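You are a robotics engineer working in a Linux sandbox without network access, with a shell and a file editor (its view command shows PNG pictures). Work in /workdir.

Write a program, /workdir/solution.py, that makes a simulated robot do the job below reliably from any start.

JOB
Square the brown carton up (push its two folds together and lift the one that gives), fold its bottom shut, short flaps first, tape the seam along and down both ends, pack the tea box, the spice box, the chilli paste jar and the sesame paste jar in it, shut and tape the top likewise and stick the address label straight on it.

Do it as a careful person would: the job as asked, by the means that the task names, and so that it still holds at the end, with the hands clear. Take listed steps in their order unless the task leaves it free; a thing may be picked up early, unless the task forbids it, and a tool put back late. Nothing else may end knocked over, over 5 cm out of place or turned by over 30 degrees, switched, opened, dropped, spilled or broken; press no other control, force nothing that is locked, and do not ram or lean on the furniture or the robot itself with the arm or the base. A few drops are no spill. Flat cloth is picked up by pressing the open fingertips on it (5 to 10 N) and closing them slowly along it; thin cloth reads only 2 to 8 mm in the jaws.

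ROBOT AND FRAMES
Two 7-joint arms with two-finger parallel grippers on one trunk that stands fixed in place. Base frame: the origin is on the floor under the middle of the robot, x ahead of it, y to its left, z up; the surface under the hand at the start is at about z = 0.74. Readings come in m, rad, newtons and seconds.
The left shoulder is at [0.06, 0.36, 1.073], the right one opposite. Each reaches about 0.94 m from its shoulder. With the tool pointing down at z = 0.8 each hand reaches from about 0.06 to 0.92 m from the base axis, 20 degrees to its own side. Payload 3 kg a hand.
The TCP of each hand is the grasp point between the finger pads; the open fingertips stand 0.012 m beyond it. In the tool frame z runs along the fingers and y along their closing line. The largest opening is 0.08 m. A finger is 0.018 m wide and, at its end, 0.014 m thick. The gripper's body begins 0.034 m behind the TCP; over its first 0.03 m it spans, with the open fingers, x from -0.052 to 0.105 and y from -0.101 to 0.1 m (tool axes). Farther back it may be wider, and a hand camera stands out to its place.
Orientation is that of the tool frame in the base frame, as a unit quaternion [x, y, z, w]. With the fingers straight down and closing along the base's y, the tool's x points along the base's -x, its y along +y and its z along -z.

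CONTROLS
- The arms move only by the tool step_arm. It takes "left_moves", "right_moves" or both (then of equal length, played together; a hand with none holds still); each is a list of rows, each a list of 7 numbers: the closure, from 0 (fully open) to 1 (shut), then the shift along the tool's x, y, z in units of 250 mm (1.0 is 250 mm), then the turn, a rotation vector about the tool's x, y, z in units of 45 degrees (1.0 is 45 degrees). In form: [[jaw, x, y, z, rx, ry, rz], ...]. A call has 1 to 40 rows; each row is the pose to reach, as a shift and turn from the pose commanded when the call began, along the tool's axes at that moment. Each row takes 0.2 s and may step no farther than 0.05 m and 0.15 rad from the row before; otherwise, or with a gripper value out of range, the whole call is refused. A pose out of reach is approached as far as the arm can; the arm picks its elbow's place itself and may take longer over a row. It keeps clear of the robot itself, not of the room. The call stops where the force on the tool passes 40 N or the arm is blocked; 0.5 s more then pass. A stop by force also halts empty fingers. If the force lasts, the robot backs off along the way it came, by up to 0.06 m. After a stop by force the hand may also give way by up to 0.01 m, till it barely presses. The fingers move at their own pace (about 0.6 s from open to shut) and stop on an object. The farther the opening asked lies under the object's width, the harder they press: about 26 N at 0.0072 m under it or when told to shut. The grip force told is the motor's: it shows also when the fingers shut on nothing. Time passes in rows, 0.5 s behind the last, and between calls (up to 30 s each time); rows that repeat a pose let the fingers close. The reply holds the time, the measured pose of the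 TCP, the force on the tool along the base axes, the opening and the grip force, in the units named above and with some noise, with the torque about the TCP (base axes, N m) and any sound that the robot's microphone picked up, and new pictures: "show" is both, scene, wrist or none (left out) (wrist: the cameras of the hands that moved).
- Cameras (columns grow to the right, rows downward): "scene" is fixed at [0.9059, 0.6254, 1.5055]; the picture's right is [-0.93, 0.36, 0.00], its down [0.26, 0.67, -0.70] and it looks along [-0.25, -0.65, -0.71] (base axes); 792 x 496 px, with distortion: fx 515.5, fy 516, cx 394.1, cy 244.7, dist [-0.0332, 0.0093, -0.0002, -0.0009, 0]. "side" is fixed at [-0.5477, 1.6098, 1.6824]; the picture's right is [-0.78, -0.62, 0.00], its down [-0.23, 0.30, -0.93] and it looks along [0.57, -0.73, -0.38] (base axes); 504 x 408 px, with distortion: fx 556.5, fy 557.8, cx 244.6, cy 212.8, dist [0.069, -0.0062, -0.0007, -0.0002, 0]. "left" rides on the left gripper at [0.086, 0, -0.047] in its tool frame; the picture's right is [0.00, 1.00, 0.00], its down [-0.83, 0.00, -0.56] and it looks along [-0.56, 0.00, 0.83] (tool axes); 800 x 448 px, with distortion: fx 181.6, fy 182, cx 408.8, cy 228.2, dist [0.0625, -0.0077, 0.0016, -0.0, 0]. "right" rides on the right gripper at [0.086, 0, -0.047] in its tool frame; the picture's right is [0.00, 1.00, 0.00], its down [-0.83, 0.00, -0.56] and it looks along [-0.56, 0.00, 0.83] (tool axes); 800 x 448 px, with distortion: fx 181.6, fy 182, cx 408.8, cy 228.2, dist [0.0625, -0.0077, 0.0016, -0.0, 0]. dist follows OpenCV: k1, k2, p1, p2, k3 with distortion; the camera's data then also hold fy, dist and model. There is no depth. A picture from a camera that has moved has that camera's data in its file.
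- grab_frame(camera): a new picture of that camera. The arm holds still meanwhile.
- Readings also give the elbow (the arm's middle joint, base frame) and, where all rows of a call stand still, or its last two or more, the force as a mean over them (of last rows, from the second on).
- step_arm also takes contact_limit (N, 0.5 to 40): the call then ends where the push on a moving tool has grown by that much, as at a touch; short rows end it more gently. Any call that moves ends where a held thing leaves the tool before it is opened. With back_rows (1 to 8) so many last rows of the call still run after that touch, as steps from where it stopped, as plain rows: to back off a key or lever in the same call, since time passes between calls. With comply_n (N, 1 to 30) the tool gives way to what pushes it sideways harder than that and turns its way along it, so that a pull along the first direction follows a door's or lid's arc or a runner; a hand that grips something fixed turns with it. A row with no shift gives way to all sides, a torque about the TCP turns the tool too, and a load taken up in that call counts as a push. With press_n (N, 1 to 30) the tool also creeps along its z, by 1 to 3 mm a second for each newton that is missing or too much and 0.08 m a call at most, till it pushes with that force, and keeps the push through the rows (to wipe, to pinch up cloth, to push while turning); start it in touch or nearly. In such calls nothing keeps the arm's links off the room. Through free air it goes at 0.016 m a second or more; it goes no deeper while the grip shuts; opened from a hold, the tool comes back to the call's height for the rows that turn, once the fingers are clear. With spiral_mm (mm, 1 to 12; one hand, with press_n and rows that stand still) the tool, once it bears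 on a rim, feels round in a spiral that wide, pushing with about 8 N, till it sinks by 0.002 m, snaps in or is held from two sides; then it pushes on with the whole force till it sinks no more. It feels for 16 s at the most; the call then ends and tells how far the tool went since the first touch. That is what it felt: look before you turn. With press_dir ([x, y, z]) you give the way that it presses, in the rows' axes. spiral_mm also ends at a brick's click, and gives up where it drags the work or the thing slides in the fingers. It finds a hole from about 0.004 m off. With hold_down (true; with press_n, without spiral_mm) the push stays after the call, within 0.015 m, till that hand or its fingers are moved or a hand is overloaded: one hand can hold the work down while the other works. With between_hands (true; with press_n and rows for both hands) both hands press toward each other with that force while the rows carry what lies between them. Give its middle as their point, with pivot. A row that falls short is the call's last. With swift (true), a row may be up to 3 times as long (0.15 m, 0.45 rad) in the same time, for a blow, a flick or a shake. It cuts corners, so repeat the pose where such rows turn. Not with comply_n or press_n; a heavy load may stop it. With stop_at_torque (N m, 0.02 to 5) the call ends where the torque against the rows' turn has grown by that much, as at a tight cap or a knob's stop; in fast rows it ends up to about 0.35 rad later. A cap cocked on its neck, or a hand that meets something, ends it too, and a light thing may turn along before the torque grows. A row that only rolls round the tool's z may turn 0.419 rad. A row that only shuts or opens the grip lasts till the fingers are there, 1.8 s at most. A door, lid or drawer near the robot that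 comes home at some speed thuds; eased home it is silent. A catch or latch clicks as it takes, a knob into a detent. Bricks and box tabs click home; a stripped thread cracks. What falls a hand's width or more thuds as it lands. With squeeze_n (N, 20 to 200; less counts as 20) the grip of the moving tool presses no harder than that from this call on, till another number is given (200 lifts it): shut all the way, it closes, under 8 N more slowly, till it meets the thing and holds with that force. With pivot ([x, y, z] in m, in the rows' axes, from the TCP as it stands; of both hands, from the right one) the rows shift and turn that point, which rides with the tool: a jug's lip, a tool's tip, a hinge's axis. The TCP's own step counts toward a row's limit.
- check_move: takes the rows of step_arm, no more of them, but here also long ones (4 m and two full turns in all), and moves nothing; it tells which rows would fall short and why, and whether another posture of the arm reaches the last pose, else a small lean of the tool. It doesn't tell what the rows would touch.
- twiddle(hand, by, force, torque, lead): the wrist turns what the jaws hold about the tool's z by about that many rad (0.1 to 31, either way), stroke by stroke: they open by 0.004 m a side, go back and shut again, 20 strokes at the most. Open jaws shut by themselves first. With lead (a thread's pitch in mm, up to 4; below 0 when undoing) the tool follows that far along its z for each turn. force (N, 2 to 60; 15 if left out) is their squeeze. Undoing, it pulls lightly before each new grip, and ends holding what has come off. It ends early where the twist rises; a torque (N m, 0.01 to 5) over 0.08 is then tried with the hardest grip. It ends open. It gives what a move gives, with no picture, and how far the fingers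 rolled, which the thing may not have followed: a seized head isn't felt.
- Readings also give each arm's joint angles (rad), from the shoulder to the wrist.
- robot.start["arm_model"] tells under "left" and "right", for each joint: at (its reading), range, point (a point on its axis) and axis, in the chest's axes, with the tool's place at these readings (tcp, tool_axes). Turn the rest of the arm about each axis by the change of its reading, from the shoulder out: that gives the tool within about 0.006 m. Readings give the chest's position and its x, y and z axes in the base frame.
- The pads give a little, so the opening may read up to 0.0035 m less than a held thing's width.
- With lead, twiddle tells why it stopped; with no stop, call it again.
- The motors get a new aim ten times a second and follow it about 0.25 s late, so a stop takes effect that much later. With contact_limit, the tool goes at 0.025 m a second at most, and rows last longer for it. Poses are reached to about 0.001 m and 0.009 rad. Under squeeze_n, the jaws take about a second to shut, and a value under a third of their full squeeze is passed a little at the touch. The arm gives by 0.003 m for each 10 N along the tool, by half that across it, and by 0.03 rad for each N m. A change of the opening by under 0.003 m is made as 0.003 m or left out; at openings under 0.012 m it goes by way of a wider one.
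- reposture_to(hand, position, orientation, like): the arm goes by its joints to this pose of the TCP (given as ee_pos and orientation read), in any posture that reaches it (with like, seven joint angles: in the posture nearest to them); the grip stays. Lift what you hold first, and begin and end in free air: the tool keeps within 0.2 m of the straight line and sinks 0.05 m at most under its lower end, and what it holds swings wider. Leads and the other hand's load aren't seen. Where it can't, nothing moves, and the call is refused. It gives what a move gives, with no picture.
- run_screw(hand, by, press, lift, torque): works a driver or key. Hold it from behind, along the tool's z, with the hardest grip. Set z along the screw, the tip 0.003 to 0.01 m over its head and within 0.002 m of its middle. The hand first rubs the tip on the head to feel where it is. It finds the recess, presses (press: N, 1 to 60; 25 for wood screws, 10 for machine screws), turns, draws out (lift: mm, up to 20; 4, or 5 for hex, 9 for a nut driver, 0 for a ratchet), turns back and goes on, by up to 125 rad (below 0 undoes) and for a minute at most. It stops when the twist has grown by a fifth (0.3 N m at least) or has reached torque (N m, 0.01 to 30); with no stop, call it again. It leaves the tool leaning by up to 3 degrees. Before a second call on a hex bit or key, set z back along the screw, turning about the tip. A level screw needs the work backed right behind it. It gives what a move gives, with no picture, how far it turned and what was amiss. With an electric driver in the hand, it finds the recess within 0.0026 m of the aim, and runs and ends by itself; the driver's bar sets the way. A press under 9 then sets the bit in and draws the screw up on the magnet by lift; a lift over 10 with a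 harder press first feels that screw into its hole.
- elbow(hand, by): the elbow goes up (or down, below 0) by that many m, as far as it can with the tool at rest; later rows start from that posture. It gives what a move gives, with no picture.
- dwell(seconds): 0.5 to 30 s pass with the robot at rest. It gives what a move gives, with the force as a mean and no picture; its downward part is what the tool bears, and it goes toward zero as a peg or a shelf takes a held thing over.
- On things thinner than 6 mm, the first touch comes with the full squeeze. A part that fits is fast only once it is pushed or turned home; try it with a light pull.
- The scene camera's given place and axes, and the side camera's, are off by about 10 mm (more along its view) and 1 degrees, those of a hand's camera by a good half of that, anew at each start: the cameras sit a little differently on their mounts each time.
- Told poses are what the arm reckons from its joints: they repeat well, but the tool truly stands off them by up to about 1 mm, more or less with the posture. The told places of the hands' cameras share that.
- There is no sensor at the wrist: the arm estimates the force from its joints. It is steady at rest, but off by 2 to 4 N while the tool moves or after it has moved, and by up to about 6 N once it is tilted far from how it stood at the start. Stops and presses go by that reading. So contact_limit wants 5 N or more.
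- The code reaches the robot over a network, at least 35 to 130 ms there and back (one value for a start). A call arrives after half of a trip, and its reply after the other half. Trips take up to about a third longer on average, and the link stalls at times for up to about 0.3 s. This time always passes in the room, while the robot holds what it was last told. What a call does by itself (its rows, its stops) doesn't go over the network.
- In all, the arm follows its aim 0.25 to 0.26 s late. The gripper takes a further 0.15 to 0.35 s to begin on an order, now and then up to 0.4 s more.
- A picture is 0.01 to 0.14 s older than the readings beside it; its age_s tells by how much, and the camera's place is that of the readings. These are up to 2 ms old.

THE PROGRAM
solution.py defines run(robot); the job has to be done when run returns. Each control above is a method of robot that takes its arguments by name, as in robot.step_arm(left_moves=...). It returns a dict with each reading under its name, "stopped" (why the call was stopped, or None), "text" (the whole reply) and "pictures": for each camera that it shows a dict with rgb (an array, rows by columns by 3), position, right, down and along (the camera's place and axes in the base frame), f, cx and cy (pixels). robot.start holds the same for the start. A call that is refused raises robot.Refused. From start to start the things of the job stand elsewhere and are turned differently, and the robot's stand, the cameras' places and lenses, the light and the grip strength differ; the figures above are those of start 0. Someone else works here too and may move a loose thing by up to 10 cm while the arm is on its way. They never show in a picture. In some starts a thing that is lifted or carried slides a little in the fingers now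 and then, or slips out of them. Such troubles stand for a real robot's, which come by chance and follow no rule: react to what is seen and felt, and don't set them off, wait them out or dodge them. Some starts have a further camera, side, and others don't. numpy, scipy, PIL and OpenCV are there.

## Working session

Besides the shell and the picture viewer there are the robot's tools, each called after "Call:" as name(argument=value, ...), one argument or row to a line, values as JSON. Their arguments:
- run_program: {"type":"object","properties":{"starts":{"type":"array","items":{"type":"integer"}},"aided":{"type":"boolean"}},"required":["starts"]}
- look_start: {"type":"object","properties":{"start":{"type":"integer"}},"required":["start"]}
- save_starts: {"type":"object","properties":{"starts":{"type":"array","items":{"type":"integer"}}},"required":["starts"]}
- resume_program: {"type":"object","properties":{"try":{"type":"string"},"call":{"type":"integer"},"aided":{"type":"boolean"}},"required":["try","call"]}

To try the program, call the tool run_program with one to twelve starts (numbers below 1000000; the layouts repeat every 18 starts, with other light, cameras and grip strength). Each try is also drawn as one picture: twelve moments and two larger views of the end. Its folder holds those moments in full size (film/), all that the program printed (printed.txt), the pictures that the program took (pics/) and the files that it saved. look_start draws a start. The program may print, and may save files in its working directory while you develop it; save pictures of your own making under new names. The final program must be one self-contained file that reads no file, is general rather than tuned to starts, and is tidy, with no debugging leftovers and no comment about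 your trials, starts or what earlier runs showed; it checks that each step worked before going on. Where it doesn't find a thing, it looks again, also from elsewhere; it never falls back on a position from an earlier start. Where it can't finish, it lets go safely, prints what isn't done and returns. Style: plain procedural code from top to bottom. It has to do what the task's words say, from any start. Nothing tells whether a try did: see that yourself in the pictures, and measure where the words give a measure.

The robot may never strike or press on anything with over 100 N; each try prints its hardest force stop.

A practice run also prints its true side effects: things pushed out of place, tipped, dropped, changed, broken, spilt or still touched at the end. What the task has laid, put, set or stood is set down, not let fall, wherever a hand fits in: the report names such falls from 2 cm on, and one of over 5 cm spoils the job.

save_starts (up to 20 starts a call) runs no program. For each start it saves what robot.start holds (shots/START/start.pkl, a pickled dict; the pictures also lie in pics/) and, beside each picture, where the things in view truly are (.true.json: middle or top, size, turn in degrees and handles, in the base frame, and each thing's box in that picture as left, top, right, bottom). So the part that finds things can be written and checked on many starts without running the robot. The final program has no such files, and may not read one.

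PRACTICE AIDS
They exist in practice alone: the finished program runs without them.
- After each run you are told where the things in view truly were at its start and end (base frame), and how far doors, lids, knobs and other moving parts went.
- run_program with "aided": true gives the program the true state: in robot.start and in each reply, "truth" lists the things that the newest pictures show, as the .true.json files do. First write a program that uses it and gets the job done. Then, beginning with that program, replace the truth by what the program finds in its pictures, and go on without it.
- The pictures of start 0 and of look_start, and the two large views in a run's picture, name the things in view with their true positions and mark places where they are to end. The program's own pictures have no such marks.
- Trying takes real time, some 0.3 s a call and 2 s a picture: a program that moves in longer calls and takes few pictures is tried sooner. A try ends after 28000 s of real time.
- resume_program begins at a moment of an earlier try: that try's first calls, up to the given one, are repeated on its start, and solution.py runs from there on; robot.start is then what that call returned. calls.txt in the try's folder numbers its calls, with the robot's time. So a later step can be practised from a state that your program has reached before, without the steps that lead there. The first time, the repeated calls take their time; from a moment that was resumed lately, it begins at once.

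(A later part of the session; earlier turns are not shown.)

```bash
cd /workdir && cat src/f_flaps.py
```

```text
# ---------------------------------------------------------------- flaps

def look_at_carton(moved=()):
    carton = state['carton']
    for _ in range(2):
        around = carton['pose']
        look_for('carton', lambda views: find_carton(views, moved), around, TABLE + carton['middle'] + 0.25)
        if np.linalg.norm((carton['pose'] - around)[:2]) < 0.04:
            break
    return carton


def check_flaps(flaps, expected, tolerance):
    state['carton']['flaps'].update(dict.fromkeys(flaps, expected))
    angles = look_at_carton(flaps)['flaps']
    for flap in flaps:
        if abs(angles[flap] - expected) > tolerance:
            raise RuntimeError(f'the {flap} flap stands at {angles[flap]:.0f} degrees')


def stands_at(spot, slack=1):
    miss = state['carton']['pose'] - state['spots'][spot]
    return np.linalg.norm(miss[:2]) < 0.015 * slack and abs(miss[2]) < 4 * slack


def on_carton(x, y, z):
    """A point given from the middle of the standing carton's shut upper face."""
    return placed((x, y, state['carton']['middle'] + 0.0527 + z), state['carton']['pose'])


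def on_flap(flap, angle, radius, axes, jaw=1, gap=0, inside=False):
    """The pose at which the fingertips touch a flap that is bent inward by angle."""
    distance, height = hinge(flap)
    outward = rot(Z, state['carton']['pose'][2]) @ FLAPS[flap]
    point = placed(Z * height, state['carton']['pose']) + outward * (distance - radius * sin(angle)) + Z * radius * cos(angle)
    return fingertips_on(point, (outward * cos(angle) + Z * sin(angle)) * (-1 if inside else 1), axes, jaw, gap + 0.0017)


def lift_hands():
    move_both(lambda hand: at_height(aim(hand), max(aim(hand)[0][2], on_carton(0, 0, 0.11)[2])))


def fold_short_flaps():
    """Folds both upright short flaps in at once, past flat, so that they stay more than half shut."""
    carton = state['carton']

    def push(hand, angle, gap=0, beyond=0):
        axes = rot(Z, carton['pose'][2]) @ rot(X, -SIDE[hand] * np.interp(angle, (90, 125), (42, 32))) @ down()
        return on_flap(hand, angle, beyond + np.interp(angle, (60, 135), (0.05, 0.032)), axes, gap=gap)

    start = min(carton['flaps'][hand] for hand in HANDS)
    move_both(lambda hand: push(hand, min(start, 10), 0.03, 0.05))
    move_both(lambda hand: [push(hand, start, 0.02)] + [push(hand, angle) for angle in np.linspace(start, 118, 12)], speed=0.07, hold=8)
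    move_both(lambda hand: [push(hand, angle, 0.003) for angle in np.linspace(118, 35, 7)], speed=0.1)
    lift_hands()
    check_flaps(HANDS, 62, 22)


def spread_flaps():
    """Bends the left and right flaps out to make room for the hand. Bent farther, they would not stay shut later."""
    carton = state['carton']

    def push(hand, angle, gap=0, radius=0.06):
        return on_flap(hand, angle, radius, leaning(hand, carton['pose'][2], 12), gap=gap, inside=True)

    start = max(carton['flaps'][hand] for hand in HANDS)
    move_both(lambda hand: push(hand, start, 0.015, 0.1))
    move_both(lambda hand: [push(hand, start, 0.015)] + [push(hand, angle) for angle in np.linspace(start, -103, 12)], speed=0.08, hold=5)
    move_both(lambda hand: [push(hand, angle, 0.003) for angle in np.linspace(-103, -35, 7)], speed=0.1)
    lift_hands()
    check_flaps(HANDS, -54, 15)


def gather_flaps(flaps, peak):
    """Sweeps two facing flaps, which are spread, up and inward to the peak angle."""
    carton = state['carton']
    yaw = carton['pose'][2] - 90 * ('far' in flaps)

    def push(hand, angle, gap=0, beyond=0):
        flap = flaps[HANDS.index(hand)]
        lean = np.interp(angle, (-60, 60), (-18, 12) if flap == 'far' else (15, 30))
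        return on_flap(flap, angle, beyond + np.interp(angle, (20, 100), (0.06, 0.043)), leaning(hand, yaw, lean), gap=gap)

    start = min(0, *(carton['flaps'][flap] for flap in flaps)) - 16
    move_both(lambda hand: route(hand, at_height(push(hand, start, 0, 0.025), on_carton(0, 0, 0.12)[2])))
    move_both(lambda hand: [push(hand, start, 0, 0.025)] + [push(hand, angle) for angle in np.linspace(start, peak, 18)], speed=0.06, hold=8)
    move_both(lambda hand: [push(hand, angle, 0.003) for angle in np.linspace(peak, peak / 2 - 25, 6)], speed=0.1)
    lift_hands()
    check_flaps(flaps, 0.72 * peak - 16, 20)


def turn_carton(spot):
    """Gives the empty carton a quarter turn on the table by one of its upright long flaps."""
    carton = state['carton']
    lengthwise = spot != 'crosswise'
    flap, way = ('right', 1) if lengthwise else ('near', -1)
    if carton['lengthwise'] != lengthwise:
        order = ['far', 'left', 'near', 'right']
        carton.update(pose=carton['pose'] - Z * 90 * way, lengthwise=lengthwise,
                      flaps={order[(index + way) % 4]: carton['flaps'][name] for index, name in enumerate(order)})
    start, goal = carton['pose'], state['spots'][spot]
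    (distance, height), angle = hinge(flap), carton['flaps'][flap]
    point = FLAPS[flap] * (distance - 0.055 * sin(angle)) + Z * (height + 0.055 * cos(angle))
    axes = rot(np.cross(FLAPS[flap], Z), angle) @ down(135 + 45 * way)

    def pinch(share, rise, jaw):
        pose = start + (goal - start) * share
        return placed(point + Z * rise, pose), rot(Z, pose[2]) @ axes, jaw

    move(left=shifted(aim('left'), Y * 0.13), right=pinch(0, 0.06, 0.5))
    move(right=pinch(0, 0, 0.5), speed=0.1)
    move(right=pinch(0, 0, 1), hold=4, squeeze_n=200)
    if opening('right') < 0.0015:
        raise RuntimeError('the fingers missed the flap')
    move(right=[pinch(share, 0.001, 1) for share in np.linspace(0, 1, 20)])
    carton['pose'] = goal
    move(right=[pinch(1, 0, 0.5)] * 4 + [pinch(1, 0.06, 0.5)], speed=0.15)
    look_at_carton()
    push_carton(spot)


def swing_carton(goal):
    """Takes a carton that stands far askew between the leaning fingers of both hands, and turns it toward the goal."""
    carton, start = state['carton'], state['carton']['pose']
    yaw = wrap(start[2] + 12, 90) - 12
    half, across = hinge('left' if abs(wrap(start[2] - yaw, 180)) < 45 else 'far')[0], rot(Z, yaw) @ Y
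    shift, turn = across * (across @ (goal - start)) * (abs(yaw) < 15), np.clip(yaw + goal[2] - start[2], -62, 38) - yaw

    def grip(hand, slid, turned, gap=0, rise=0):
        outward = rot(Z, turn * turned) @ across * SIDE[hand]
        point = placed(Z * (carton['middle'] + rise), start) + shift * slid + outward * half
        return fingertips_on(point, outward, leaning(hand, yaw + turn * turned, 45), 0, gap + 0.001)

    move_both(lambda hand: grip(hand, 0, 0, 0.04, 0.14))
    move_both(lambda hand: grip(hand, 0, 0, 0.02), speed=0.08)
    move_both(lambda hand: [grip(hand, 0, 0)] + [grip(hand, 1, share) for share in np.linspace(0, 1, 12)], speed=0.04)
    move_both(lambda hand: [grip(hand, 1, 1, 0.02), grip(hand, 1, 1, 0.04, 0.14)], speed=0.1)
    carton['pose'] = start + shift + Z * turn


def push_carton(spot, slack=1):
    """Slides the carton back to its place between the hands if it has strayed."""
    carton, goal = state['carton'], state['spots'][spot]

    def grip(hand, share, gap, rise=0, roll=90):
        pose = carton['pose'] + (goal - carton['pose']) * share
        return between_hands(hand, placed(Z * (carton['middle'] + 0.015 + rise), pose), pose[2], roll, hinge(hand)[0] + gap, 0.2, 6)

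    for _ in range(6):
        if stands_at(spot, slack):
            return
        if abs(carton['pose'][2] - goal[2]) > 20:
            swing_carton(goal)
            look_at_carton()
            continue
        move_both(lambda hand: [grip(hand, 0, 0.06, 0.2, 0), grip(hand, 0, 0.05, 0.13)])
        move_both(lambda hand: [grip(hand, 0, 0.025), grip(hand, 0, 0.008)], speed=0.08)
        move_both(lambda hand: [grip(hand, share, -0.001) for share in (0, *np.linspace(0, 1, 8), 1)], speed=0.04, turn=0.3)
        move_both(lambda hand: [grip(hand, 1, 0.006), grip(hand, 1, 0.03), grip(hand, 1, 0.05, 0.2)], speed=0.15)
        turn_hands_down()
        carton['pose'] = goal
        look_at_carton()
    raise RuntimeError('the carton does not stay in its place')


def fold_long_flaps():
    """Holds both short flaps flat with the left hand and folds the long flaps over them, the right one first.

    A long flap is started by its top edge, pressing down, as a push from the side would slide the carton away.
    """
    carton = state['carton']
    yaw = carton['pose'][2]

    def push(hand, angle, gap=0, beyond=0):
        lean = np.interp(angle, (5, 45), (35, 55))
        radius = beyond + np.interp(angle, (min(10, carton['flaps'][hand]), 14, 35, 90), (0.075, 0.072, 0.07, 0.045))
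        return on_flap(hand, angle, radius, leaning(hand, yaw, lean), jaw=0, gap=gap - 0.0087 * max(0, cos(angle + lean)))

    def sweep(hand):
        return [push(hand, angle) for angle in np.linspace(carton['flaps'][hand], 95, 18)]

    def ready(hand, beyond=0):
        return push(hand, carton['flaps'][hand], 0.025, beyond)

    press = fingertips_on(on_carton(0.033 * sin(carton['skew']), 0.033, -0.007), Z, leaning('left', yaw, 3), 0)
    move(left=shifted(press, Z * 0.1), right=ready('right', 0.04))
    move(left=press, right=ready('right'), speed=0.06)
    move(right=sweep('right'), speed=0.05, hold=2)
    move(left=[shifted(press, Z * 0.11), shifted(press, Z * 0.11 + Y * 0.05), ready('left', 0.04), ready('left')], speed=0.12)
    move(left=sweep('left'), speed=0.05, hold=10)
    move_both(lambda hand: [on_flap(hand, angle, 0.045, leaning(hand, yaw, 55), 0, 0.003) for angle in range(80, 20, -10)], speed=0.1)
    lift_hands()
    carton['flaps'].update(far=85, near=85)
    check_flaps(HANDS, 50, 20)


def turn_over():
    """Takes the carton between the hands by its long walls and turns it end over end onto its taped bottom."""
    carton, goal = state['carton'], state['spots']['lengthwise']
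    if carton['middle'] < 0.1:
        return
    start, end = placed(Z * 0.118, carton['pose']), placed(Z * 0.0625, goal)

    def grip(hand, middle, share, half=0.0745):
        yaw = carton['pose'][2] + (goal[2] - carton['pose'][2]) * share
        return between_hands(hand, middle, yaw, 180 * share - 90, half, 0.2, 6)

    move_both(lambda hand: grip(hand, start + Z * 0.12, 0, 0.11))
    move_both(lambda hand: grip(hand, start, 0, 0.095), speed=0.08)
    move_both(lambda hand: grip(hand, start, 0), speed=0.03, hold=2)
    move_both(lambda hand: [grip(hand, start + Z * 0.06, 0), grip(hand, start + Z * 0.06, 0.5), grip(hand, end + Z * 0.08, 1)], speed=0.1, turn=0.6)
    move_both(lambda hand: grip(hand, end, 1), speed=0.05)
    move_both(lambda hand: [grip(hand, end, 1, 0.082), grip(hand, end, 1, 0.1), grip(hand, end + Z * 0.2, 1, 0.12)], speed=0.15)
    turn_hands_down()
    carton.update(pose=goal, middle=0.0527)
    check_flaps(FLAPS, 0, 30)


# Where the goods stand in the carton: a box and a jar on each short flap of its bottom.
SLOTS = {'chilli paste jar': (0.042, -0.036), 'sesame paste jar': (-0.042, -0.036),
         'tea box': (-0.041, 0.033), 'spice box': (0.041, 0.033)}


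def pack_good(name):
    """Stands one good in its slot, and takes it anew if it is then seen elsewhere."""
    carton, (x, y), (_, width, height) = state['carton'], SLOTS[name], GOODS[name][:3]
    level = max(0.063, height - 0.012)

    def in_slot(rise=0):
        return placed((x + y * sin(carton['skew']), y, FLOOR + level + rise), carton['pose']), rot(Z, carton['pose'][2] - 90) @ axes, 1

    seen = None
    for _ in range(5):
        if seen is None:
            grasp, turn = pick_good(name, height - level, True)
            axes, held = rot(Z, -state['places'][name][2] - turn) @ grasp[1], True
        else:
            yaw = carton['pose'][2] - 90
            yaw += wrap(seen[2] - yaw, 180) * ('box' in name)
            axes, held = down(), lift_good('left', name, (placed(Z * (FLOOR + level + 0.003), seen), down(yaw), jaw_for(width + 0.012)), width)
        if held and carry('left', name, low_route('left', name, in_slot())):
            find_carton(look(left=aim('left'), right=aim('right')), ())
            if carry('left', name, in_slot(0.15)):
                set_down('left', name, in_slot())
        move(left=at_height(aim('left'), TABLE + 0.21))
        views = look(left=(on_carton(0, -0.02, 0.11), down(carton['pose'][2] - 90), 0))
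        look_at_carton()
        seen = find_packed(views, name, carton['pose'], 0.085)
        if seen is None:
            find_anew(name)
        elif np.linalg.norm(seen[:2] - in_slot()[0][:2]) < 0.012:
            state['places'][name] = seen
            state['packed'].add(name)
            return
    raise RuntimeError(f'the {name} does not stand in the carton')


def pack_goods():
    for name in SLOTS:
        if name not in state['packed']:
            pack_good(name)
```

```bash
cd /workdir && sed -n 1,310p src/g_tape.py
```

```text
# ---------------------------------------------------------------- fetching the tape gun

GUN_OUTLINE = np.vstack([GUN[0], GUN[1][::5], block((0.1, -0.064, 0.004), (0.153, -0.03, 0.054)), [(-0.09, -0.017, 0.03)]])


def room(points):
    """How far the points stay from the carton, the label's feeder, the leaflet's board and a wall on the right."""
    gaps = [off_board(points), points[:, 1] - state['wall']]
    for pose, middle, size in ((state['places']['label'], X * 0.018, (0.07, 0.06, 0.075)),
                               (state['carton']['pose'], X * 0, (0.112, 0.08, state['carton']['middle'] + 0.11))):
        gaps.append((abs((points - placed(middle, pose)) @ rot(Z, pose[2])) - size).max(1))
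    return np.min(gaps)


def slides_free(points, by):
    return min(room(points + by * share) for share in np.linspace(0.1, 1, 10)) > min(room(points), 0.005) - 0.005


def reachable(pose, hand='right'):
    """Whether the hand can take this pose, with room for itself, the wrist and the forearm."""
    if stretch(hand, *pose[:2]) > 0.712 or abs(twist(hand, *pose[:2])) > 145:
        return False
    wrist = pose[0] - 0.207 * pose[1][:, 2]
    arm = wrist + level_grid(np.linspace(-0.2, 0.04, 7), (-0.07, 0, 0.07), -0.07).reshape(-1, 3) @ rot(Z, bearing(hand, wrist)).T
    return min(room(hand_points(pose)), room(arm)) > -0.006


def gun_grasp(pose):
    """The hand leans back so that the handle's end rests under the camera and the gun cannot swivel."""
    return placed((-0.042, -0.017, 0.029), pose), down(pose[2]) @ rot(Y, -15), 1


def holds_gun():
    return aim('right')[2] == 1 and 0.017 < opening('right') < 0.04


def lies_handy(pose):
    """Whether the gun can be taken for taping as it lies, and carried low to its spot beside the carton."""
    if pose[3] or abs(wrap(pose[2])) > 40 or not reachable(gun_grasp(pose)):
        return False
    points, way = np.vstack([on_gun(GUN_OUTLINE, pose), hand_points(gun_grasp(pose))]) + Z * 0.03, state['spots']['gun'] - pose
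    return slides_free(points, X * way[0]) and slides_free(points + X * way[0], Y * way[1])


def end_grasp(pose):
    """A grasp at the handle's end from which the gun can be carried hanging, or None."""
    point = on_gun((-0.129, -0.017, 0.029), pose) - Z * 0.005
    grasps = [(point, down(pose[2] + turn) @ rot(Y, tilt), 0.4) for tilt in (0, 15, -15, 30, -30) for turn in (0, 180)]
    way = (state['spots']['gun'][:3] + vec(0.03, -0.06, 0) - point) * [1, 1, 0]
    return next(filter(reachable, grasps), None) if slides_free(on_gun(GUN_OUTLINE[GUN_OUTLINE[:, 0] < 0.05], pose), way) else None


def look_at_gun():
    """Finds the gun from above, till it is seen at rest."""
    for _ in range(5):
        around = state['places']['tape gun']
        near, far = (placed((-0.075, -0.017, 0.17), around), down(around[2]), 0), (vec(around[0] - 0.07, around[1], TABLE + 0.29), down(), 0)
        pose = find_gun(look(right=near if lies_handy(around) else far), around, 0.2)
        if pose is None:
            move(right=at_height(aim('right'), TABLE + 0.29))
            seek('right', 'tape gun', lambda views, place: find_gun(views, place, 0.45))
            continue
        state['places']['tape gun'] = pose
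        if np.linalg.norm((pose - around)[:2]) < 0.03 and pose[3] == around[3]:
            state['wall'] = min(state['wall'], on_gun(GUN_OUTLINE, pose)[:, 1].min())
            return pose
        move(right=at_height(aim('right'), TABLE + 0.29))
    raise RuntimeError('the tape gun is not to be seen')


def drag_holds(pose):
    """The ways in which a hand can drag the lying gun: with shut fingers on its top or, reaching out, by its handle."""
    holds = []
    for hand in HANDS[::-1]:
        outward = rot(Z, bearing(hand, pose)) @ -Y
        holds += [(0, hand, fingertips_on(on_gun((0.03, -0.01, 0.029), pose) + Z * 0.021, Z, lean @ down(yaw)))
                  for lean in (np.eye(3), rot(X, -8), rot(X, 8), rot(outward, 10)) for yaw in (0, -45, 45, -90, 90)]
        holds += [(lean, hand, (on_gun((x, -0.017, 0.029), pose) + Z * 0.005, rot(outward, lean) @ down(pose[2] + turn), 0.2))
                  for lean in (10, 20, 30, 45) for x in (-0.06, -0.13) for turn in (0, 180)]
    return [(hand, hold) for _, hand, hold in sorted(holds, key=lambda entry: entry[0])
            if reachable(hold, hand) and hand_points(hold)[:, 2].min() > TABLE]


def drag_gun(pose):
    """Slides a gun that lies awkwardly the shortest way to where it can be taken, or else as near to its spot as can be."""
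    outline, holds = on_gun(GUN_OUTLINE, pose), drag_holds(pose)

    def cost(by):
        takeable = all(lies_handy(end) or end_grasp(end) for end in (pose + vec(*by, 0) * share for share in (1, 0.7)))
        return np.linalg.norm(by) if takeable else 1 + np.linalg.norm((pose - state['spots']['gun'])[:2] + by[:2])

    shifts = [by for by in level_grid(*[np.linspace(-0.36, 0.36, 25)] * 2, 0).reshape(-1, 3)
              if pose[0] + by[0] > state['edge'] + 0.05 and np.linalg.norm(by) > 0.02 and slides_free(outline, by)]
    for by in sorted(shifts, key=cost):
        for hand, hold in holds:
            if all(reachable(shifted(hold, by * share), hand) for share in np.linspace(1, 0.2, 5)):
                park(HANDS[hand == 'left'])
                descend(hold, 0.02 * (hold[2] == 1), hand)
                move(**{hand: [shifted(hold, 0, 1)] * 5 + [shifted(hold, by, 1)] * 2 + [shifted(hold, by)] * 4}, speed=0.04, squeeze_n=20)
                state['places']['tape gun'] = pose + vec(*by, 0)
                return rise() if hand == 'right' else park(hand)
    raise RuntimeError('the tape gun lies out of reach')


def tip_gun(pose):
    """Takes a gun that stands on edge by its roll, carries it to its spot and eases it over onto its side."""
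    foot, spot = on_gun((0.037, 0.0095, 0.029), pose) * [1, 1, 0] + Z * TABLE, placed((0.04, 0, 0), state['spots']['gun'])
    for turn, tilt in ((0, -15), (180, -35), (0, 0), (180, -20), (0, -35)):
        grasp = foot + Z * 0.088, rot(Z, pose[2]) @ rot(Y, tilt) @ down(turn), 0

        def tipped(angle, rise):
            edge, axes = spot + vec(0, -0.029, rise), rot(Z, -pose[2] - turn) @ grasp[1]
            return edge + rot(X, angle) @ vec(0, 0.029, 0.088), rot(X, angle) @ axes, 1

        if reachable(grasp):
            descend(grasp)
            move(right=shifted(grasp, 0, 1), hold=5, squeeze_n=200)
            try_move(right=within_reach('right', shifted(grasp, Z * 0.04, 1)), speed=0.08)
            state['places']['tape gun'] = state['spots']['gun'] + vec(0, -0.08, 0, 1)
            try_move(right=route('right', shifted(tipped(0, 0.04), -Y * 0.06)) + [tipped(0, 0.008), tipped(25, 0.006), tipped(50, 0.004)], speed=0.08)
            accept_pose('right')
            move(right=[(None, None, 0)] * 4 + [shifted(aim('right'), aim('right')[1][:, 2] * -0.07, 0)], speed=0.05)
            return move(right=(spot + vec(0, -0.1, 0.29), down(), 0))
    raise RuntimeError('the tape gun stands out of reach')


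def off_wall(pose):
    """How far the right elbow has to swing inward for the hand to work at this pose."""
    return np.interp(pose[0][1] - state['wall'], (0.12, 0.22), (30, 0))


def descend(pose, gap=0, hand='right'):
    """Brings a hand from above to gap over a pose, slowly where a wall may be near."""
    aside = Y * max(0, state['wall'] + 0.13 - pose[0][1])
    move(**{hand: route(hand, within_reach(hand, at_height(shifted(pose, aside), aim(hand)[0][2]))) + [shifted(pose, aside + Z * 0.1)]})
    reposture(hand, aim(hand), off_wall(pose))
    move(**{hand: [shifted(pose, Z * 0.06), shifted(pose, Z * gap)]}, speed=0.05)


def rise(height=0.29):
    """Opens the right hand and takes it up and off the wall."""
    start = aim('right')
    aside = Y * max(0, state['wall'] + 0.13 - start[0][1])
    move(right=[(None, None, 0.4)] * 4 * holds_gun() + [shifted(start, Z * 0.02)[:2], shifted(start, Z * 0.07, 0.4)], speed=0.08)
    move(right=within_reach('right', at_height(shifted(start, aside, 0.4), TABLE + height)))


def lay_gun_right(pose):
    """Lifts the gun by the end of its handle, so that it swivels and hangs, and lays it right side up beside the carton."""
    grasp, spot = end_grasp(pose), state['spots']['gun']
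    hanging = within_reach('right', (grasp[0] + Z * 0.3, down(heading(grasp[1])), 1))

    def laying(x, y, z, tilt):
        return on_gun((x - 0.129, y - 0.017, z), spot), rot(Y, -tilt) @ down(heading(grasp[1]) - pose[2] + 180 * pose[3]), 1

    descend(grasp)
    move(right=shifted(grasp, 0, 1), hold=5, squeeze_n=20)
    if (carry_gun([shifted(grasp, Z * 0.1, 1), hanging], speed=0.08)
            and carry_gun(laying(0.16, -0.04, 0.32, 0)[:1], speed=0.15)
            and carry_gun(route('right', laying(0.16, -0.04, 0.32, 0)) + [laying(0.16, 0, 0.31, 35)])
            and carry_gun([laying(0.09, 0, 0.28, 30), laying(0.02, 0, 0.24, 0), laying(0, 0, 0.038, -5)], speed=0.06)):
        state['places']['tape gun'] = spot
    rise()
    relax('right')


def carry_gun(path, **options):
    """Moves the right hand with the gun. Tells whether that is still in the fingers; if not, it is looked for there."""
    stopped = holds_gun() and try_move(right=path, **options)
    if not holds_gun():
        state['places']['tape gun'] = vec(*aim('right')[0][:2], 0, 1)
    elif stopped:
        raise RuntimeError(stopped)
    return holds_gun()


def gun_over(pose, height, nod=0):
    """The right hand's pose that holds the gun on its side over a place on the table, its handle raised by nod."""
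    offset, turn = state['held']
    axes = rot(Z, pose[2]) @ rot(Y, nod) @ turn.T
    return placed(Z * (height + 0.153 * sin(nod)), pose) - axes @ offset, axes, 1


def low_way(pose):
    """Waypoints close over the table from the gun's place to its spot beside the carton, round the label's feeder.

    Near the robot the hand stands upright, or else the forearm would swing out sideways.
    """
    spot = state['spots']['gun']
    return [gun_over(pose, 0.035), gun_over((spot[0], *pose[1:]), 0.03, 15), gun_over(spot, 0.03, 15)]


def settle_elbow(inward):
    """Sets the right elbow while the gun is held over its spot."""
    if carry_gun(gun_over(state['spots']['gun'], 0.045, 15)):
        reposture('right', aim('right'), inward)


def pick_gun():
    """Takes the gun by its handle and holds it beside the carton. Its place and axes in the hand are state['held']."""
    position, axes, _ = gun_grasp((0, 0, 0))
    state['held'] = axes.T @ (Z * TABLE - position), axes.T
    for _ in range(10):
        pose = look_at_gun()
        state.setdefault('gun home', pose if lies_handy(pose) else state['gun start'])
        if lies_handy(pose):
            descend(shifted(gun_grasp(pose), 0, 0.4))
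            try_move(right=gun_grasp(pose), hold=4, squeeze_n=200)
            state['handle'] = opening('right')
            if abs(state['handle'] - 0.022) < 0.005 and carry_gun(low_way(pose)):
                return
            rise()
        elif pose[3] > 1:
            tip_gun(pose)
        elif end_grasp(pose):
            lay_gun_right(pose)
        else:
            drag_gun(pose)
    raise RuntimeError('the tape gun could not be taken')


def return_gun():
    """Lays the gun back where it was taken, and takes it up anew if it ends elsewhere."""
    home = state['gun home']
    for _ in range(4):
        settle_elbow(off_wall(gun_grasp(home)))
        if carry_gun(low_way(home)[:0:-1]) and carry_gun([gun_over(home, 0.035), gun_over(home, 0.012)], speed=0.07):
            try_move(right=gun_over(home, 0.001), speed=0.02, contact_limit=12)
            state['places']['tape gun'] = home
        rise(0.17 if holds_gun() else 0.29)
        miss = look_at_gun() - home
        if np.linalg.norm(miss[:2]) < 0.025 and abs(wrap(miss[2])) < 12 and not miss[3]:
            move(right=at_height(aim('right'), TABLE + 0.29))
            del state['gun home']
            return
        pick_gun()
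    raise RuntimeError('the tape gun could not be laid back')


# ---------------------------------------------------------------- taping

# The roller's middle on the gun, and its distance from the carton's middle on an end wall and from the top on the seam.
ROLLER, ON_WALL, ON_SEAM = vec(0.1415, -0.051, 0.029), 0.1205, 0.0115
# How far the tape goes down the end walls: nearly to the other seam's tape.
TAPE_END = -0.049


def roller_at(x, z, pitch, wedge=0):
    """The right hand's pose that brings the roller to that point over the seam, the gun pointing down by pitch.

    The hand is turned on by wedge about its fingers.
    """
    offset, turn = state['held']
    axes = rot(Z, state['carton']['pose'][2]) @ rot(Y, pitch) @ rot(X, 90) @ turn.T
    return on_carton(x, 0, z) - axes @ (offset + turn @ ROLLER), axes @ rot(Z, wedge), 1


def beside_carton(x, pitch):
    return shifted(roller_at(x, -state['carton']['middle'], pitch), -Y * 0.15)


def raising_way():
    """Waypoints that turn the gun from level over its spot to upright beside the carton.

    It nods before it rolls, which keeps the elbow off a wall on the right.
    """
    spot = state['spots']['gun']
    return [gun_over(spot, 0.06, 40), beside_carton(spot[0] + 0.11 - state['carton']['pose'][0], 60)]


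def inspect_gun():
    """Brings the gun behind the carton and sees with the left camera how it sits in the right hand."""
    settle_elbow(0)
    move(right=raising_way() + [beside_carton(0.145, 88), roller_at(0.14, TAPE_END, 92)])
    views = look(left=(on_carton(0.08, 0.2, 0.15), leaning('left', 0, 40), 0))
    views += look(left=(on_carton(-0.04, 0.12, 0.15), rot(Z, -25) @ rot(Y, -40) @ down(), 0))
    position, axes = measured('right')
    offset, turn = state['held']

    def held(values):
        return vec(values[0], 0, values[1]) + rot(Y, values[2]) @ offset, rot(Y, values[2]) @ turn

    def shape(values):
        return [position + (held(values)[0] + part @ held(values)[1].T) @ axes.T for part in GUN]

    values, share = fit(views, shape, 'reddish yellowish', np.zeros(3), (0.005, 0.005, 5), (14, 8, 4, 3))
    print('gun in hand', np.round(values * [1000, 1000, 1], 1), round(share, 2))
    state['held'] = held(values)
    if share < 0.4:
        raise RuntimeError('the tape gun does not sit right in the hand')


def wedging():
    """The angle by which the handle stands askew between the fingers, as their opening tells."""
    return np.interp(opening('right') - state['handle'], (0.0007, 0.002, 0.01), (0, 9, 31))


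def press_wall(end, z, pitch, askew=0):
    """Presses the roller on an end wall with about 6 N, and returns the x and the wedge that keep it so.

    The fingers give way to it, and hold the more the farther the handle has wedged them apart.
    """
    move(right=roller_at(end * (ON_WALL + 0.003), z, pitch, askew), speed=0.03, hold=1)
    give = np.clip(0.3 / state['reply']['right_finger_force'] - 0.0083, 0.0009, 0.0046)
    wedge, free = end * (1 + give / 0.00037), force('right')[0]
    for x in end * np.arange(ON_WALL, ON_WALL - 0.022, -0.0035):
        move(right=roller_at(x, z, pitch, wedge), speed=0.02, turn=0.15, hold=1)
        if opening('right') > state['handle'] + give - 0.0004 or end * (force('right')[0] - free) > 7:
```

```bash
cd /workdir && sed -n 311,600p src/g_tape.py; cat dev/devtail.py; cat sm.sh lg.sh ends.py
```

```text
            return x, wedge
    raise RuntimeError('the roller does not bear on the carton')


def press_seam(x, pitch, askew):
    """Feels for the carton's top with the roller, which tells how far the gun has slid along its handle."""
    move(right=roller_at(x, 0.023, pitch, askew), speed=0.03)
    if not try_move(right=roller_at(x, 0.001, pitch, askew), speed=0.008, contact_limit=6) or not holds_gun():
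        raise RuntimeError('the roller does not meet the seam')
    slid = aim('right')[0][2] - roller_at(x, ON_SEAM, pitch, askew)[0][2]
    print('slid', round(1000 * slid, 1), round(askew, 1))
    offset, turn = state['held']
    state['held'] = offset + turn @ X * slid, turn


def roll_tape():
    """Rolls the tape up the far end, along the seam and down the near end.

    The left hand holds the carton down meanwhile, first ahead of the gun and then beside it.
    """
    yaw, pressed = state['carton']['pose'][2], ON_SEAM - 0.003
    ahead = fingertips_on(on_carton(-0.07, 0, -0.006), Z, rot(Z, yaw) @ rot(Y, -3) @ down(), 0.35)

    def beside(x, lean, rise=0):
        return fingertips_on(on_carton(x, 0.055, rise - 0.007), Z, leaning('left', yaw, lean), 0)

    move(left=shifted(ahead, Z * 0.08))
    move(left=shifted(ahead, Z * 0.012), right=roller_at(0.13, TAPE_END, 95), speed=0.06)
    move(left=ahead, speed=0.02)
    x, wedge = press_wall(1, TAPE_END, 95)
    move(right=[roller_at(x, -0.007, 95, wedge + 2), roller_at(ON_WALL + 0.001, -0.007, 95),
                roller_at(ON_WALL, 0.014, 95), roller_at(0.102, 0.023, 95)], speed=0.03, turn=0.3)
    askew = wedging()
    first = 0.102 - 0.0003 * askew
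    press_seam(first, 95 - askew, askew)
    move(left=ahead, speed=0.02)
    move(right=[roller_at(x, pressed, 95 - askew, askew) for x in (first, first, 0.035 + 0.003 * askew)], speed=0.03)
    move(left=[shifted(ahead, Z * 0.07), shifted(ahead, vec(0, 0.16, 0.07)), shifted(beside(0, 50, 0.07), Y * 0.05), beside(0, 50, 0.03)])
    move(left=beside(0, 50), speed=0.03)
    move(right=roller_at(-0.1025, pressed, 70, askew), speed=0.04)
    move(left=beside(0.04, 50), speed=0.05)
    move(right=[roller_at(-0.1025 - 0.02 * cos(angle), 0.018 * sin(angle) - 0.0057, 31 + angle * 0.43, askew)
                for angle in range(80, -1, -10)], speed=0.1)
    move(left=[beside(0.04, lean) for lean in (42, 34, 26, 18, 10)])
    x, wedge = press_wall(-1, -0.016, 28, min(askew, wedging()))
    for z, wedge in ((TAPE_END, wedge - 1), (TAPE_END - 0.006, wedge - 2)):
        move(right=roller_at(x, z, 28, wedge), speed=0.03)
        if 'rip' in state['reply']['text']:
            break
    for pitches in (range(36, 52, 5), (55,), (59,), (64,), (70,)):
        move(right=[roller_at(x, z, pitch, wedge) for pitch in pitches], speed=0.08, hold=1)
        if 'snap' in state['reply']['text']:
            break
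    state['rolled'] = True
    state['carton']['flaps'].update(left=88, right=88)
    move(right=[roller_at(-ON_WALL - 0.004, TAPE_END, 52), roller_at(-0.14, TAPE_END, 50)], speed=0.12)
    move(left=[beside(0.04, 10, 0.03), shifted(beside(0, 12, 0.12), Y * 0.16)])
    move(right=[beside_carton(-0.14, 50)] + raising_way()[::-1])


def tape_is_whole():
    """Looks at both ends and tells whether the tape, which is more orange than the card, shows all the way."""
    yaw = state['carton']['pose'][2]
    contrasts = []
    for hand, end, axes in (('left', 1, rot(Y, -15) @ down(-180)), ('right', -1, down())):
        move_both(lambda each: (on_carton(-0.02, 0.24 * SIDE[each], 0.13), leaning(each, 0, 12), 0))
        view, = look(**{hand: (on_carton(0.14 * end, 0, 0.09), rot(Z, yaw) @ axes, 0)})
        line = [(0.108, z) for z in np.linspace(-0.038, -0.014, 5)] + [(x, 0) for x in np.linspace(0.096, 0, 10)]
        points = np.array([[on_carton(end * x, y, z) for y in (-0.009, 0.009, -0.05, 0.05)] for x, z in line])
        rgb = sample(view, cv2.GaussianBlur(view['rgb'], (0, 0), 1), points) + 3
        warmth = np.log(rgb[..., 0] / rgb[..., 2])
        contrasts += list(warmth[:, :2].min(1) - warmth[:, 2:].mean(1))
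    print('tape', ' '.join('%d' % (10 * max(0, c)) for c in contrasts))
    return min(contrasts) > 0.18


def retrieve_gun():
    """Lays a dropped gun back. If it lies beyond the carton's place, the carton is put right first."""
    if on_gun(GUN_OUTLINE, look_at_gun())[:, 0].min() > state['spots']['taping'][0] + 0.12:
        look_at_carton()
        push_carton('taping')
    pick_gun()
    return_gun()
    look_at_carton()


def tape_seam():
    """Tapes the upper seam and lays the gun back. After a trouble it goes on with what is left to do."""
    if 'gun home' in state and ('rolled' in state or not stands_at('taping')):
        retrieve_gun()
    if 'rolled' not in state:
        push_carton('taping')
        pick_gun()
        inspect_gun()
        roll_tape()
        return_gun()
        look_at_carton(HANDS)
    push_carton('taping', 3)
    del state['rolled']
    if not tape_is_whole():
        raise RuntimeError('the tape has gaps')
    check_flaps(HANDS, 88, 20)


# ---------------------------------------------------------------- the label

# From the label's middle to the right hand's grasp point, and from the seam to the label's middle on the carton.
LABEL_GRIP, LABEL_ASIDE = vec(-0.059, 0.018, 0), 0.032


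def holding_label(along, point, yaw, slope, jaw=1):
    """The right hand's pose that brings a spot on the unbent label's middle line to that point.

    The hand reaches in a little from the left, as the gun may lie before the feeder.
    """
    frame = rot(Z, yaw) @ rot(Y, slope)
    return point + frame @ (LABEL_GRIP - X * along), frame @ rot(Z, -25) @ rot(Y, -90) @ down(90), jaw


def pick_label():
    """Pinches the label's overhanging end and peels it off the feeder."""
    for _ in range(3):
        around = state['places']['label']
        pose = find_label(look(right=(placed((-0.06, 0, 0.17), around), down(around[2]) @ rot(Y, -25), 0)), around, 0.03)
        if pose is not None:
            break
        seek('right', 'label', lambda views, place: find_label(views, place, 0.2))
    else:
        raise RuntimeError('the label is not to be seen on its feeder')
    state['places']['label'] = pose

    def pinch(inset, rise, jaw):
        return holding_label(-0.046, placed((inset - 0.057, 0, 0.075 + rise), pose), pose[2], 40, jaw)

    move(right=pinch(-0.014, 0.1, 0.6))
    move(right=[pinch(-0.014, -0.002, 0.6), pinch(0.013, -0.002, 0.6)], speed=0.05)
    move(right=[pinch(0.013, 0.007, 0.85)] * 5 + [pinch(0.015, 0.015, 1)], hold=5, squeeze_n=200)
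    move(right=pinch(0.021, 0.08, 1), speed=0.05)
    move(right=pinch(0, 0.2, 1))


def bent_label(pose):
    """The strips of the label that lies with its far end on the carton and curves up to the fingers."""
    slopes = np.clip(np.degrees((np.arange(0.5, 6) * 0.019 - 0.035) / 0.064), 0, 56)
    line = np.cumsum([vec(0.057, 0, 0.1054)] + [vec(-cos(slope), 0, sin(slope)) * 0.019 for slope in slopes], 0)
    return [placed([point + Y * y for point in pair for y in (-0.038, 0.038)], pose) for pair in zip(line, line[1:])]


def lay_label():
    """Lays the label's free end on the carton, and lifts and lays it anew till the left camera sees it lie straight."""
    yaw = state['carton']['pose'][2]
    goal, shift = vec(*on_carton(0, LABEL_ASIDE, 0)[:2], yaw), np.zeros(3)

    def hold(chord, rise=0):
        pose, slope = goal + shift, 62 - chord / 4
        length = 0.116 * (1 - np.radians(slope - chord) ** 2 / 4)
        return holding_label(LABEL_GRIP[0], placed((0.057 - length * cos(chord), 0, 0.1054 + rise + length * sin(chord)), pose), pose[2], slope)

    move(left=(on_carton(0.1, 0.2, 0.17), down(yaw - 160), 0), right=hold(55, 0.04))
    for attempt in range(3):
        move(right=[hold(55, 0.012)] + [hold(chord) for chord in range(55, 24, -5)], speed=0.04)
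        views = look(left=(on_carton(0.09, LABEL_ASIDE, 0.09), down(yaw - 180) @ rot(Y, -10), 0))
        seen, share = best_of([fit(views, bent_label, 'grey', goal + vec(0, 0.001, 1) * turn, (0.01, 0.01, 10), (12, 8, 4, 3))
                               for turn in (0, -12, 12)])
        miss = seen - goal
        print('label lies', np.round(miss * [1000, 1000, 1], 1), round(share, 2))
        if share < 0.35:
            raise RuntimeError('the label is not in the fingers')
        if attempt == 2 or abs(miss[1]) < 0.005 and abs(miss[2]) < 2.5:
            return
        move(right=[hold(chord) for chord in range(30, 56, 5)] + [hold(55, 0.02)], speed=0.04)
        shift -= miss * [0, 1, 1]


def on_label(x, y, z, lean=0):
    """The left hand's pose with its fingertips at a point given from the label's middle on the carton."""
    return fingertips_on(on_carton(x, LABEL_ASIDE + y, z), Z, rot(Z, state['carton']['pose'][2]) @ rot(Y, lean) @ down(-180))


def release_label():
    """Holds the label's far end down and lets go of the near end."""
    move(left=[on_label(0.06, 0, 0.07, 20)] * 4 + [on_label(0.038, 0, 0.025, 20)], speed=0.1)
    move(left=on_label(0.038, 0, -0.002, 20), speed=0.03, hold=2)
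    start, frame = shifted(aim('right'), 0, 0.85), rot(Z, state['carton']['pose'][2])
    move(right=start, hold=3)
    state['label laid'] = True
    move(right=shifted(start, frame @ vec(-0.04, 0, 0.01)), speed=0.02)
    move(right=[shifted(start, frame @ vec(-0.08, 0, 0.03)), shifted(start, frame @ vec(-0.08, -0.09, 0.06))], speed=0.1)
    reposture('right', (on_carton(-0.05, -0.28, 0.2), leaning('right', 0, 12), 0))


def press_label():
    """Dabs all of the label on, as rubbing would drag the carton."""
    dabs = [(x, y) for x in np.linspace(0.047, -0.047, 6) for y in (-0.022, 0.022)]
    move(left=route('left', on_label(0.038, 0, 0.04, 20)), speed=0.15)
    move(left=[on_label(x, y, z) for x, y in dabs for z in (0.008, 0.002, -0.002, -0.002, 0.008)], speed=0.1)
    lift_hands()


def stick_label():
    if 'label laid' not in state:
        pick_label()
        lay_label()
        release_label()
    press_label()
    yaw = look_at_carton()['pose'][2]
    goal = vec(*on_carton(0, LABEL_ASIDE, 0)[:2], yaw)
    views = look(left=(on_carton(0, 0, 0.1), down(yaw - 90), 0), right=shifted(aim('right'), -Y * 0.1))
    seen, share = fit(views, lambda pose: [placed(LABEL + Z * 0.1054, pose)], 'grey', goal, (0.01, 0.01, 10), (16, 8, 4, 3))
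    print('label stuck', np.round((seen - goal) * [1000, 1000, 1], 1), round(share, 2))
    if share < 0.7 or abs(seen[2] - yaw) > 5:
        raise RuntimeError('the label does not lie flat and straight')


# ---------------------------------------------------------------- the job

def clear_hands():
    """Puts down what the hands hold, opens them and takes them up and aside."""
    if aim('left')[2] == 1 and opening('left') > 0.03:
        try_move(left=at_height(aim('left'), TABLE + 0.05), contact_limit=7)
    try_move(left=[(None, None, min(aim('left')[2], jaw_for(opening('left') + 0.009)))] * 3 + [at_height(aim('left'), 1.06)[:2]], speed=0.12)
    if holds_gun():
        if aim('right')[1][2, 2] > -0.8:
            move(left=shifted(aim('left'), Y * 0.1), right=shifted(aim('right'), Z * 0.12), speed=0.08)
            carry_gun([shifted(roller_at(0, 0.1, 60), -Y * 0.15)] + raising_way()[::-1], speed=0.15)
        return_gun()
    elif 'gun home' in state and aim('right')[2] == 1:
        carry_gun(aim('right'))
    try_move(right=[(None, None, min(aim('right')[2], 0.8))] * 3 + [at_height(aim('right'), 1.06)[:2]], speed=0.12)
    for hand in HANDS:
        reposture(hand, (vec(0.55, 0.36 * SIDE[hand], 1.1), leaning(hand, 0, 12), 0))


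def recover():
    """Frees the hands after a trouble and sees how the carton is now."""
    clear_hands()
    if 'carton' in state:
        look_at_carton(HANDS)
    elif 'tube' in state:
        look_at_tube()


STEPS = [
    ('find the things', survey),
    ('stand the goods aside', clear_goods),
    ('bring the carton to the working place', lambda: None),
    ('square the carton up', square_up),
    ('stand the carton bottom up', stand_up),
    ("fold the bottom's short flaps", fold_short_flaps),
    ('turn the carton lengthwise', lambda: turn_carton('taping')),
    ("fold the bottom's long flaps", fold_long_flaps),
    ('tape the bottom', tape_seam),
    ('turn the carton over', turn_over),
    ('turn the carton crosswise', lambda: turn_carton('crosswise')),
    ("spread the top's short flaps", spread_flaps),
    ('turn the carton lengthwise', lambda: turn_carton('taping')),
    ("spread the top's long flaps", spread_flaps),
    ('pack the goods', pack_goods),
    ("fold the top's short flaps", lambda: gather_flaps(('far', 'near'), 106)),
    ("raise the top's long flaps", lambda: gather_flaps(HANDS, 2)),
    ("fold the top's long flaps", fold_long_flaps),
    ('tape the top', tape_seam),
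    ('stick the label on', stick_label),
]


def attempt(step, robot):
    """Runs a step and returns what went wrong, or None."""
    try:
        step()
    except (RuntimeError, robot.Refused) as trouble:
        return str(trouble) or 'a move was refused'
    return None


def run(robot):
    begin(robot)
    for index, (name, step) in enumerate(STEPS):
        trouble = attempt(step, robot)
        for _ in range(4):
            if trouble:
                print(f'Trying again to {name}: {trouble}.')
                trouble = attempt(recover, robot) or attempt(step, robot)
        if trouble:
            print(f'Could not {name}: {trouble}. Not done:', '; '.join(name for name, _ in STEPS[index:]) + '.')
            break
    else:
        print('The carton is packed, taped and labelled.')
    attempt(clear_hands, robot)


# ======== development harness
import pickle, traceback, io, contextlib, base64
np.set_printoptions(precision=3, suppress=True, linewidth=200)
DEV = {'n': 0, 'T': {}, 'R': {}}
def mm(v): return ','.join('%.0f' % (1000 * x) for x in v)
def truth_line(r):
    T = {t['name']: t for t in r.get('truth') or []}
    DEV['T'].update(T); out = []
    if 'brown carton' in T: t = T['brown carton']; out.append(f"C{mm(t['centre'])} y{t['yaw']:.0f} t{t['tilt']}")
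    if 'address label' in T and DEV.get('label'): t = T['address label']; return ' '.join(out) + f" L{mm(t['centre'])} y{t['yaw']} t{t['tilt']} z{mm(t['foot_top_z'])}"
    if 'brown carton inside' in T: out.append('I' + mm(T['brown carton inside']['top']))
    a = {''.join(w[0] for w in n.split()[2:]): t['now'] for n, t in T.items() if 'now' in t}
    w = a.get('lw', a.get('rw', 180 - a.get('bw', np.nan)))
    return ' '.join(out) + ' w%.0f' % w + ''.join(f' {e}:' + '/'.join('%.0f' % a[k + e + 'f'] if k + e + 'f' in a else '.' for k in 'fblr') for e in 'bt') if a else ' '.join(out)
class Spy:
    def __init__(self, robot): self.robot = robot; self.start = robot.start; self.Refused = robot.Refused
    def __getattr__(self, name):
        def call(**kw):
            if DEV.get('scene') and name == 'step_arm' and 'show' not in kw: kw['show'] = 'scene'
            r = getattr(self.robot, name)(**kw); DEV['n'] += 1
            if r.get('pictures'): DEV['R'][DEV['n']] = ({**r, 'pictures': {c: {k: v for k, v in p.items() if k != 'rgb'} for c, p in r['pictures'].items()}}, pickle.dumps({k: v for k, v in state.items() if k not in ('robot', 'reply', 'views')}))
            hs = [h for h in HANDS if h + '_moves' in kw or kw.get('hand') == h or np.linalg.norm(r[h + '_wrist_force']) > 7]
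            extra = [l for l in r['text'].split('\n') if l and not l.startswith(('t:', 'left_', 'right_', 'chest', 'left joints', 'right joints', 'stops so', 'hardest press'))]
            def one(h):
                e = vec(*r[h + '_ee_pos']) - aim(h)[0]
                return f"{h[0]}:{mm(r[h + '_ee_pos'])}" + (f" e{mm(e)}" if abs(e).max() > .0015 else '') + f" F{mm(vec(*r[h + '_wrist_force']) / 1000)} w{r[h + '_width'] * 1000:.0f}" + (' q' + ','.join('%.1f' % q for q in r[h + '_joint angles']) + ' el' + mm(r[h + '_elbow']) if r[h + '_elbow'][1] < -.41 or abs(r[h + '_joint angles'][4]) > 2.4 or abs(r[h + '_joint angles'][6] + .785) > 2.6 or DEV.get('q') else '')
            if not DEV.get('label') and 'held' in state and .018 < r['right_width'] < .035 and 'right' in hs:
                p, R = vec(*r['right_ee_pos']), Rotation.from_quat(r['right_orientation']).as_matrix()
                extra.append('rol' + mm((p + R @ (state['held'][0] + state['held'][1] @ ROLLER) - on_carton(0, 0, 0)) @ rot(Z, state['carton']['pose'][2])) + ' T%.2f a%.1f' % (r['right_torque'][1], Rotation.from_matrix(R @ aim('right')[1].T).as_rotvec(degrees=True)[1]))
            print(f"[{DEV['n']}]", '' if name == 'step_arm' else name, *map(one, hs), DEV.pop('s', ''), '!!' + '; '.join(extra)[:150] if extra and not (name == 'elbow' and 'leant' not in r['text']) else '', '|' + truth_line(r) if kw.get('show') and r.get('truth') else '')
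            return r
        return call
real_interpolate = interpolate
def interpolate(*a):
    rows = real_interpolate(*a)
    DEV['s'] = ' '.join(f"S{h[0]}{1000 * s:.0f}" for h in rows if (s := max(stretch(h, *r[:2]) for r in rows[h])) > .703)
    return rows
def spy_on(fname, key=None):
    f = globals()[fname]
    def g(views, *a):
        res = f(views, *a); c = state.get('carton')
        if fname == 'find_carton': txt = f"{res is not None} {mm(c['pose'][:2])} y{c['pose'][2]:.1f} sk{c.get('skew', 0):.1f} " + '/'.join('%.0f' % c['flaps'][k] for k in FLAPS)
        else: txt = 'None' if res is None else mm(res[:2]) + ' ' + ' '.join('%.1f' % x for x in res[2:])
        t = DEV['T'].get(key or a[0])
        print('  *', fname[5:], a[0] if not key else '', txt, '(' + ' '.join('%.0f' % (100 * x) for x in state.get('note', ())) + ')', f"true {mm(t.get('centre', t.get('top')))} y{t['yaw']:.0f} t{t.get('tilt', '')}" if t else '', truth_line(state['reply']).split(' w')[-1] if fname in ('find_carton', 'find_tube') else '')
        return res
    globals()[fname] = g
for _f, _k in (('find_good', None), ('find_fallen', None), ('find_packed', None), ('find_flat', 'brown carton'), ('find_tube', 'brown carton'), ('find_carton', 'brown carton inside'), ('find_gun', 'red tape gun'), ('find_label', 'address label')): spy_on(_f, _k)
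real_run, real_begin = run, begin
def run(robot):
    buf = io.StringIO(); marks = {}
    def mark(i): marks.setdefault(i, pickle.dumps({**{k: v for k, v in state.items() if k not in ('robot', 'reply', 'views')}, 'calls': DEV['n']}))
    def dev_begin(robot):
        real_begin(robot)
        if SAVED:
            s = pickle.loads(base64.b64decode(SAVED)); DEV['n'] = s.pop('calls'); state.update(s)
    def wrapped(i, name, step):
        def go():
            mark(i); print(f"=== {i} {name} t={state['reply']['t']}"); DEV['scene'] = i in SCENE; DEV['label'] = 'label' in name
            try: step()
            except Exception:
                print('failed', ' < '.join(f'{f.name}:{f.lineno}' for f in traceback.extract_tb(__import__('sys').exc_info()[2])[::-1][:4]), traceback.format_exc().strip().split('\n')[-1][:100]); raise
            mark(i + 1)
        return go
    globals()['begin'] = dev_begin
    STEPS[:] = [(name, wrapped(i, name, step)) for i, (name, step) in enumerate(STEPS)][FIRST:LAST + 1]
    with contextlib.redirect_stdout(buf):
        try: real_run(Spy(robot))
        except Exception: print('crashed', traceback.format_exc().strip().split('\n')[-1])
    open('log.txt', 'w').write(buf.getvalue()); pickle.dump(marks, open('marks.pkl', 'wb')); pickle.dump(DEV['R'], open('replies.pkl', 'wb'))
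#!/bin/bash
# sm.sh RUN : troubles of every start of a run
for d in $(ls -d /workdir/runs/$1* | sort -V); do echo "## $(basename $d)"; awk '/^=== /{s=$2} /stopped|thud|leant|out of reach|left the|crack|^[a-zA-Z]|None|False| S[lr]7[1-9]/{ if ($0 !~ /changed by as much|^Trying|elbow .*out of reach|^gun in hand|^slid/) print s": "$0}' $d/log.txt | sed 's/  */ /g; s/ |C.*//; s/ q-\?[0-9][^ ]* el[^ ]*//g; s/Not done.*//; /tape [0-9]/s/ \([0-9]\)[0-9]*/\1/g' | cut -c1-${2:-170} | head -${3:-14}; done
#!/bin/bash
# lg.sh RUN [from [to]] : brief log, or the full log of these steps
f=$(ls -d /workdir/runs/$1* | sort -V | tail -1)/log.txt
if [ -z "$2" ]; then grep -E '^===|!!|^  \*|^[a-zD]' $f | grep -v 'heard: rip' | sed 's/  */ /g' | cut -c1-200; else awk -v a=$2 -v b=${3:-$2} '/^=== [0-9]/{s=$2} s>=a&&s<=b' $f | sed 's/  */ /g' | cut -c1-230; fi
exec(open('off.py').read())
import re
ims=[]
for run in sys.argv[1:]:
  for d in sorted(glob.glob(f'runs/{run}*')):
    L=open(d+'/log.txt').read().split('\n')
    for i in [k for k,l in enumerate(L) if l.startswith('tape ')]:
        n=int(re.match(r'\[(\d+)',L[i-1])[1])
        for m,e in ((n-2,1),(n,-1)):
            v,=at_call(os.path.basename(d), m); p=project(v,np.array([on_carton(e*x,y,z) for x,z in ((.06,0),(.108,-.1)) for y in (-.06,.06)])); lo=np.maximum(p.min(0).astype(int),0); hi=p.max(0).astype(int)
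            ims.append(cv2.resize(np.uint8(255*(v['rgb'][lo[1]:hi[1],lo[0]:hi[0]]/255)**.7),(190,150),interpolation=cv2.INTER_CUBIC))
save(ims,min(8,len(ims)))
```

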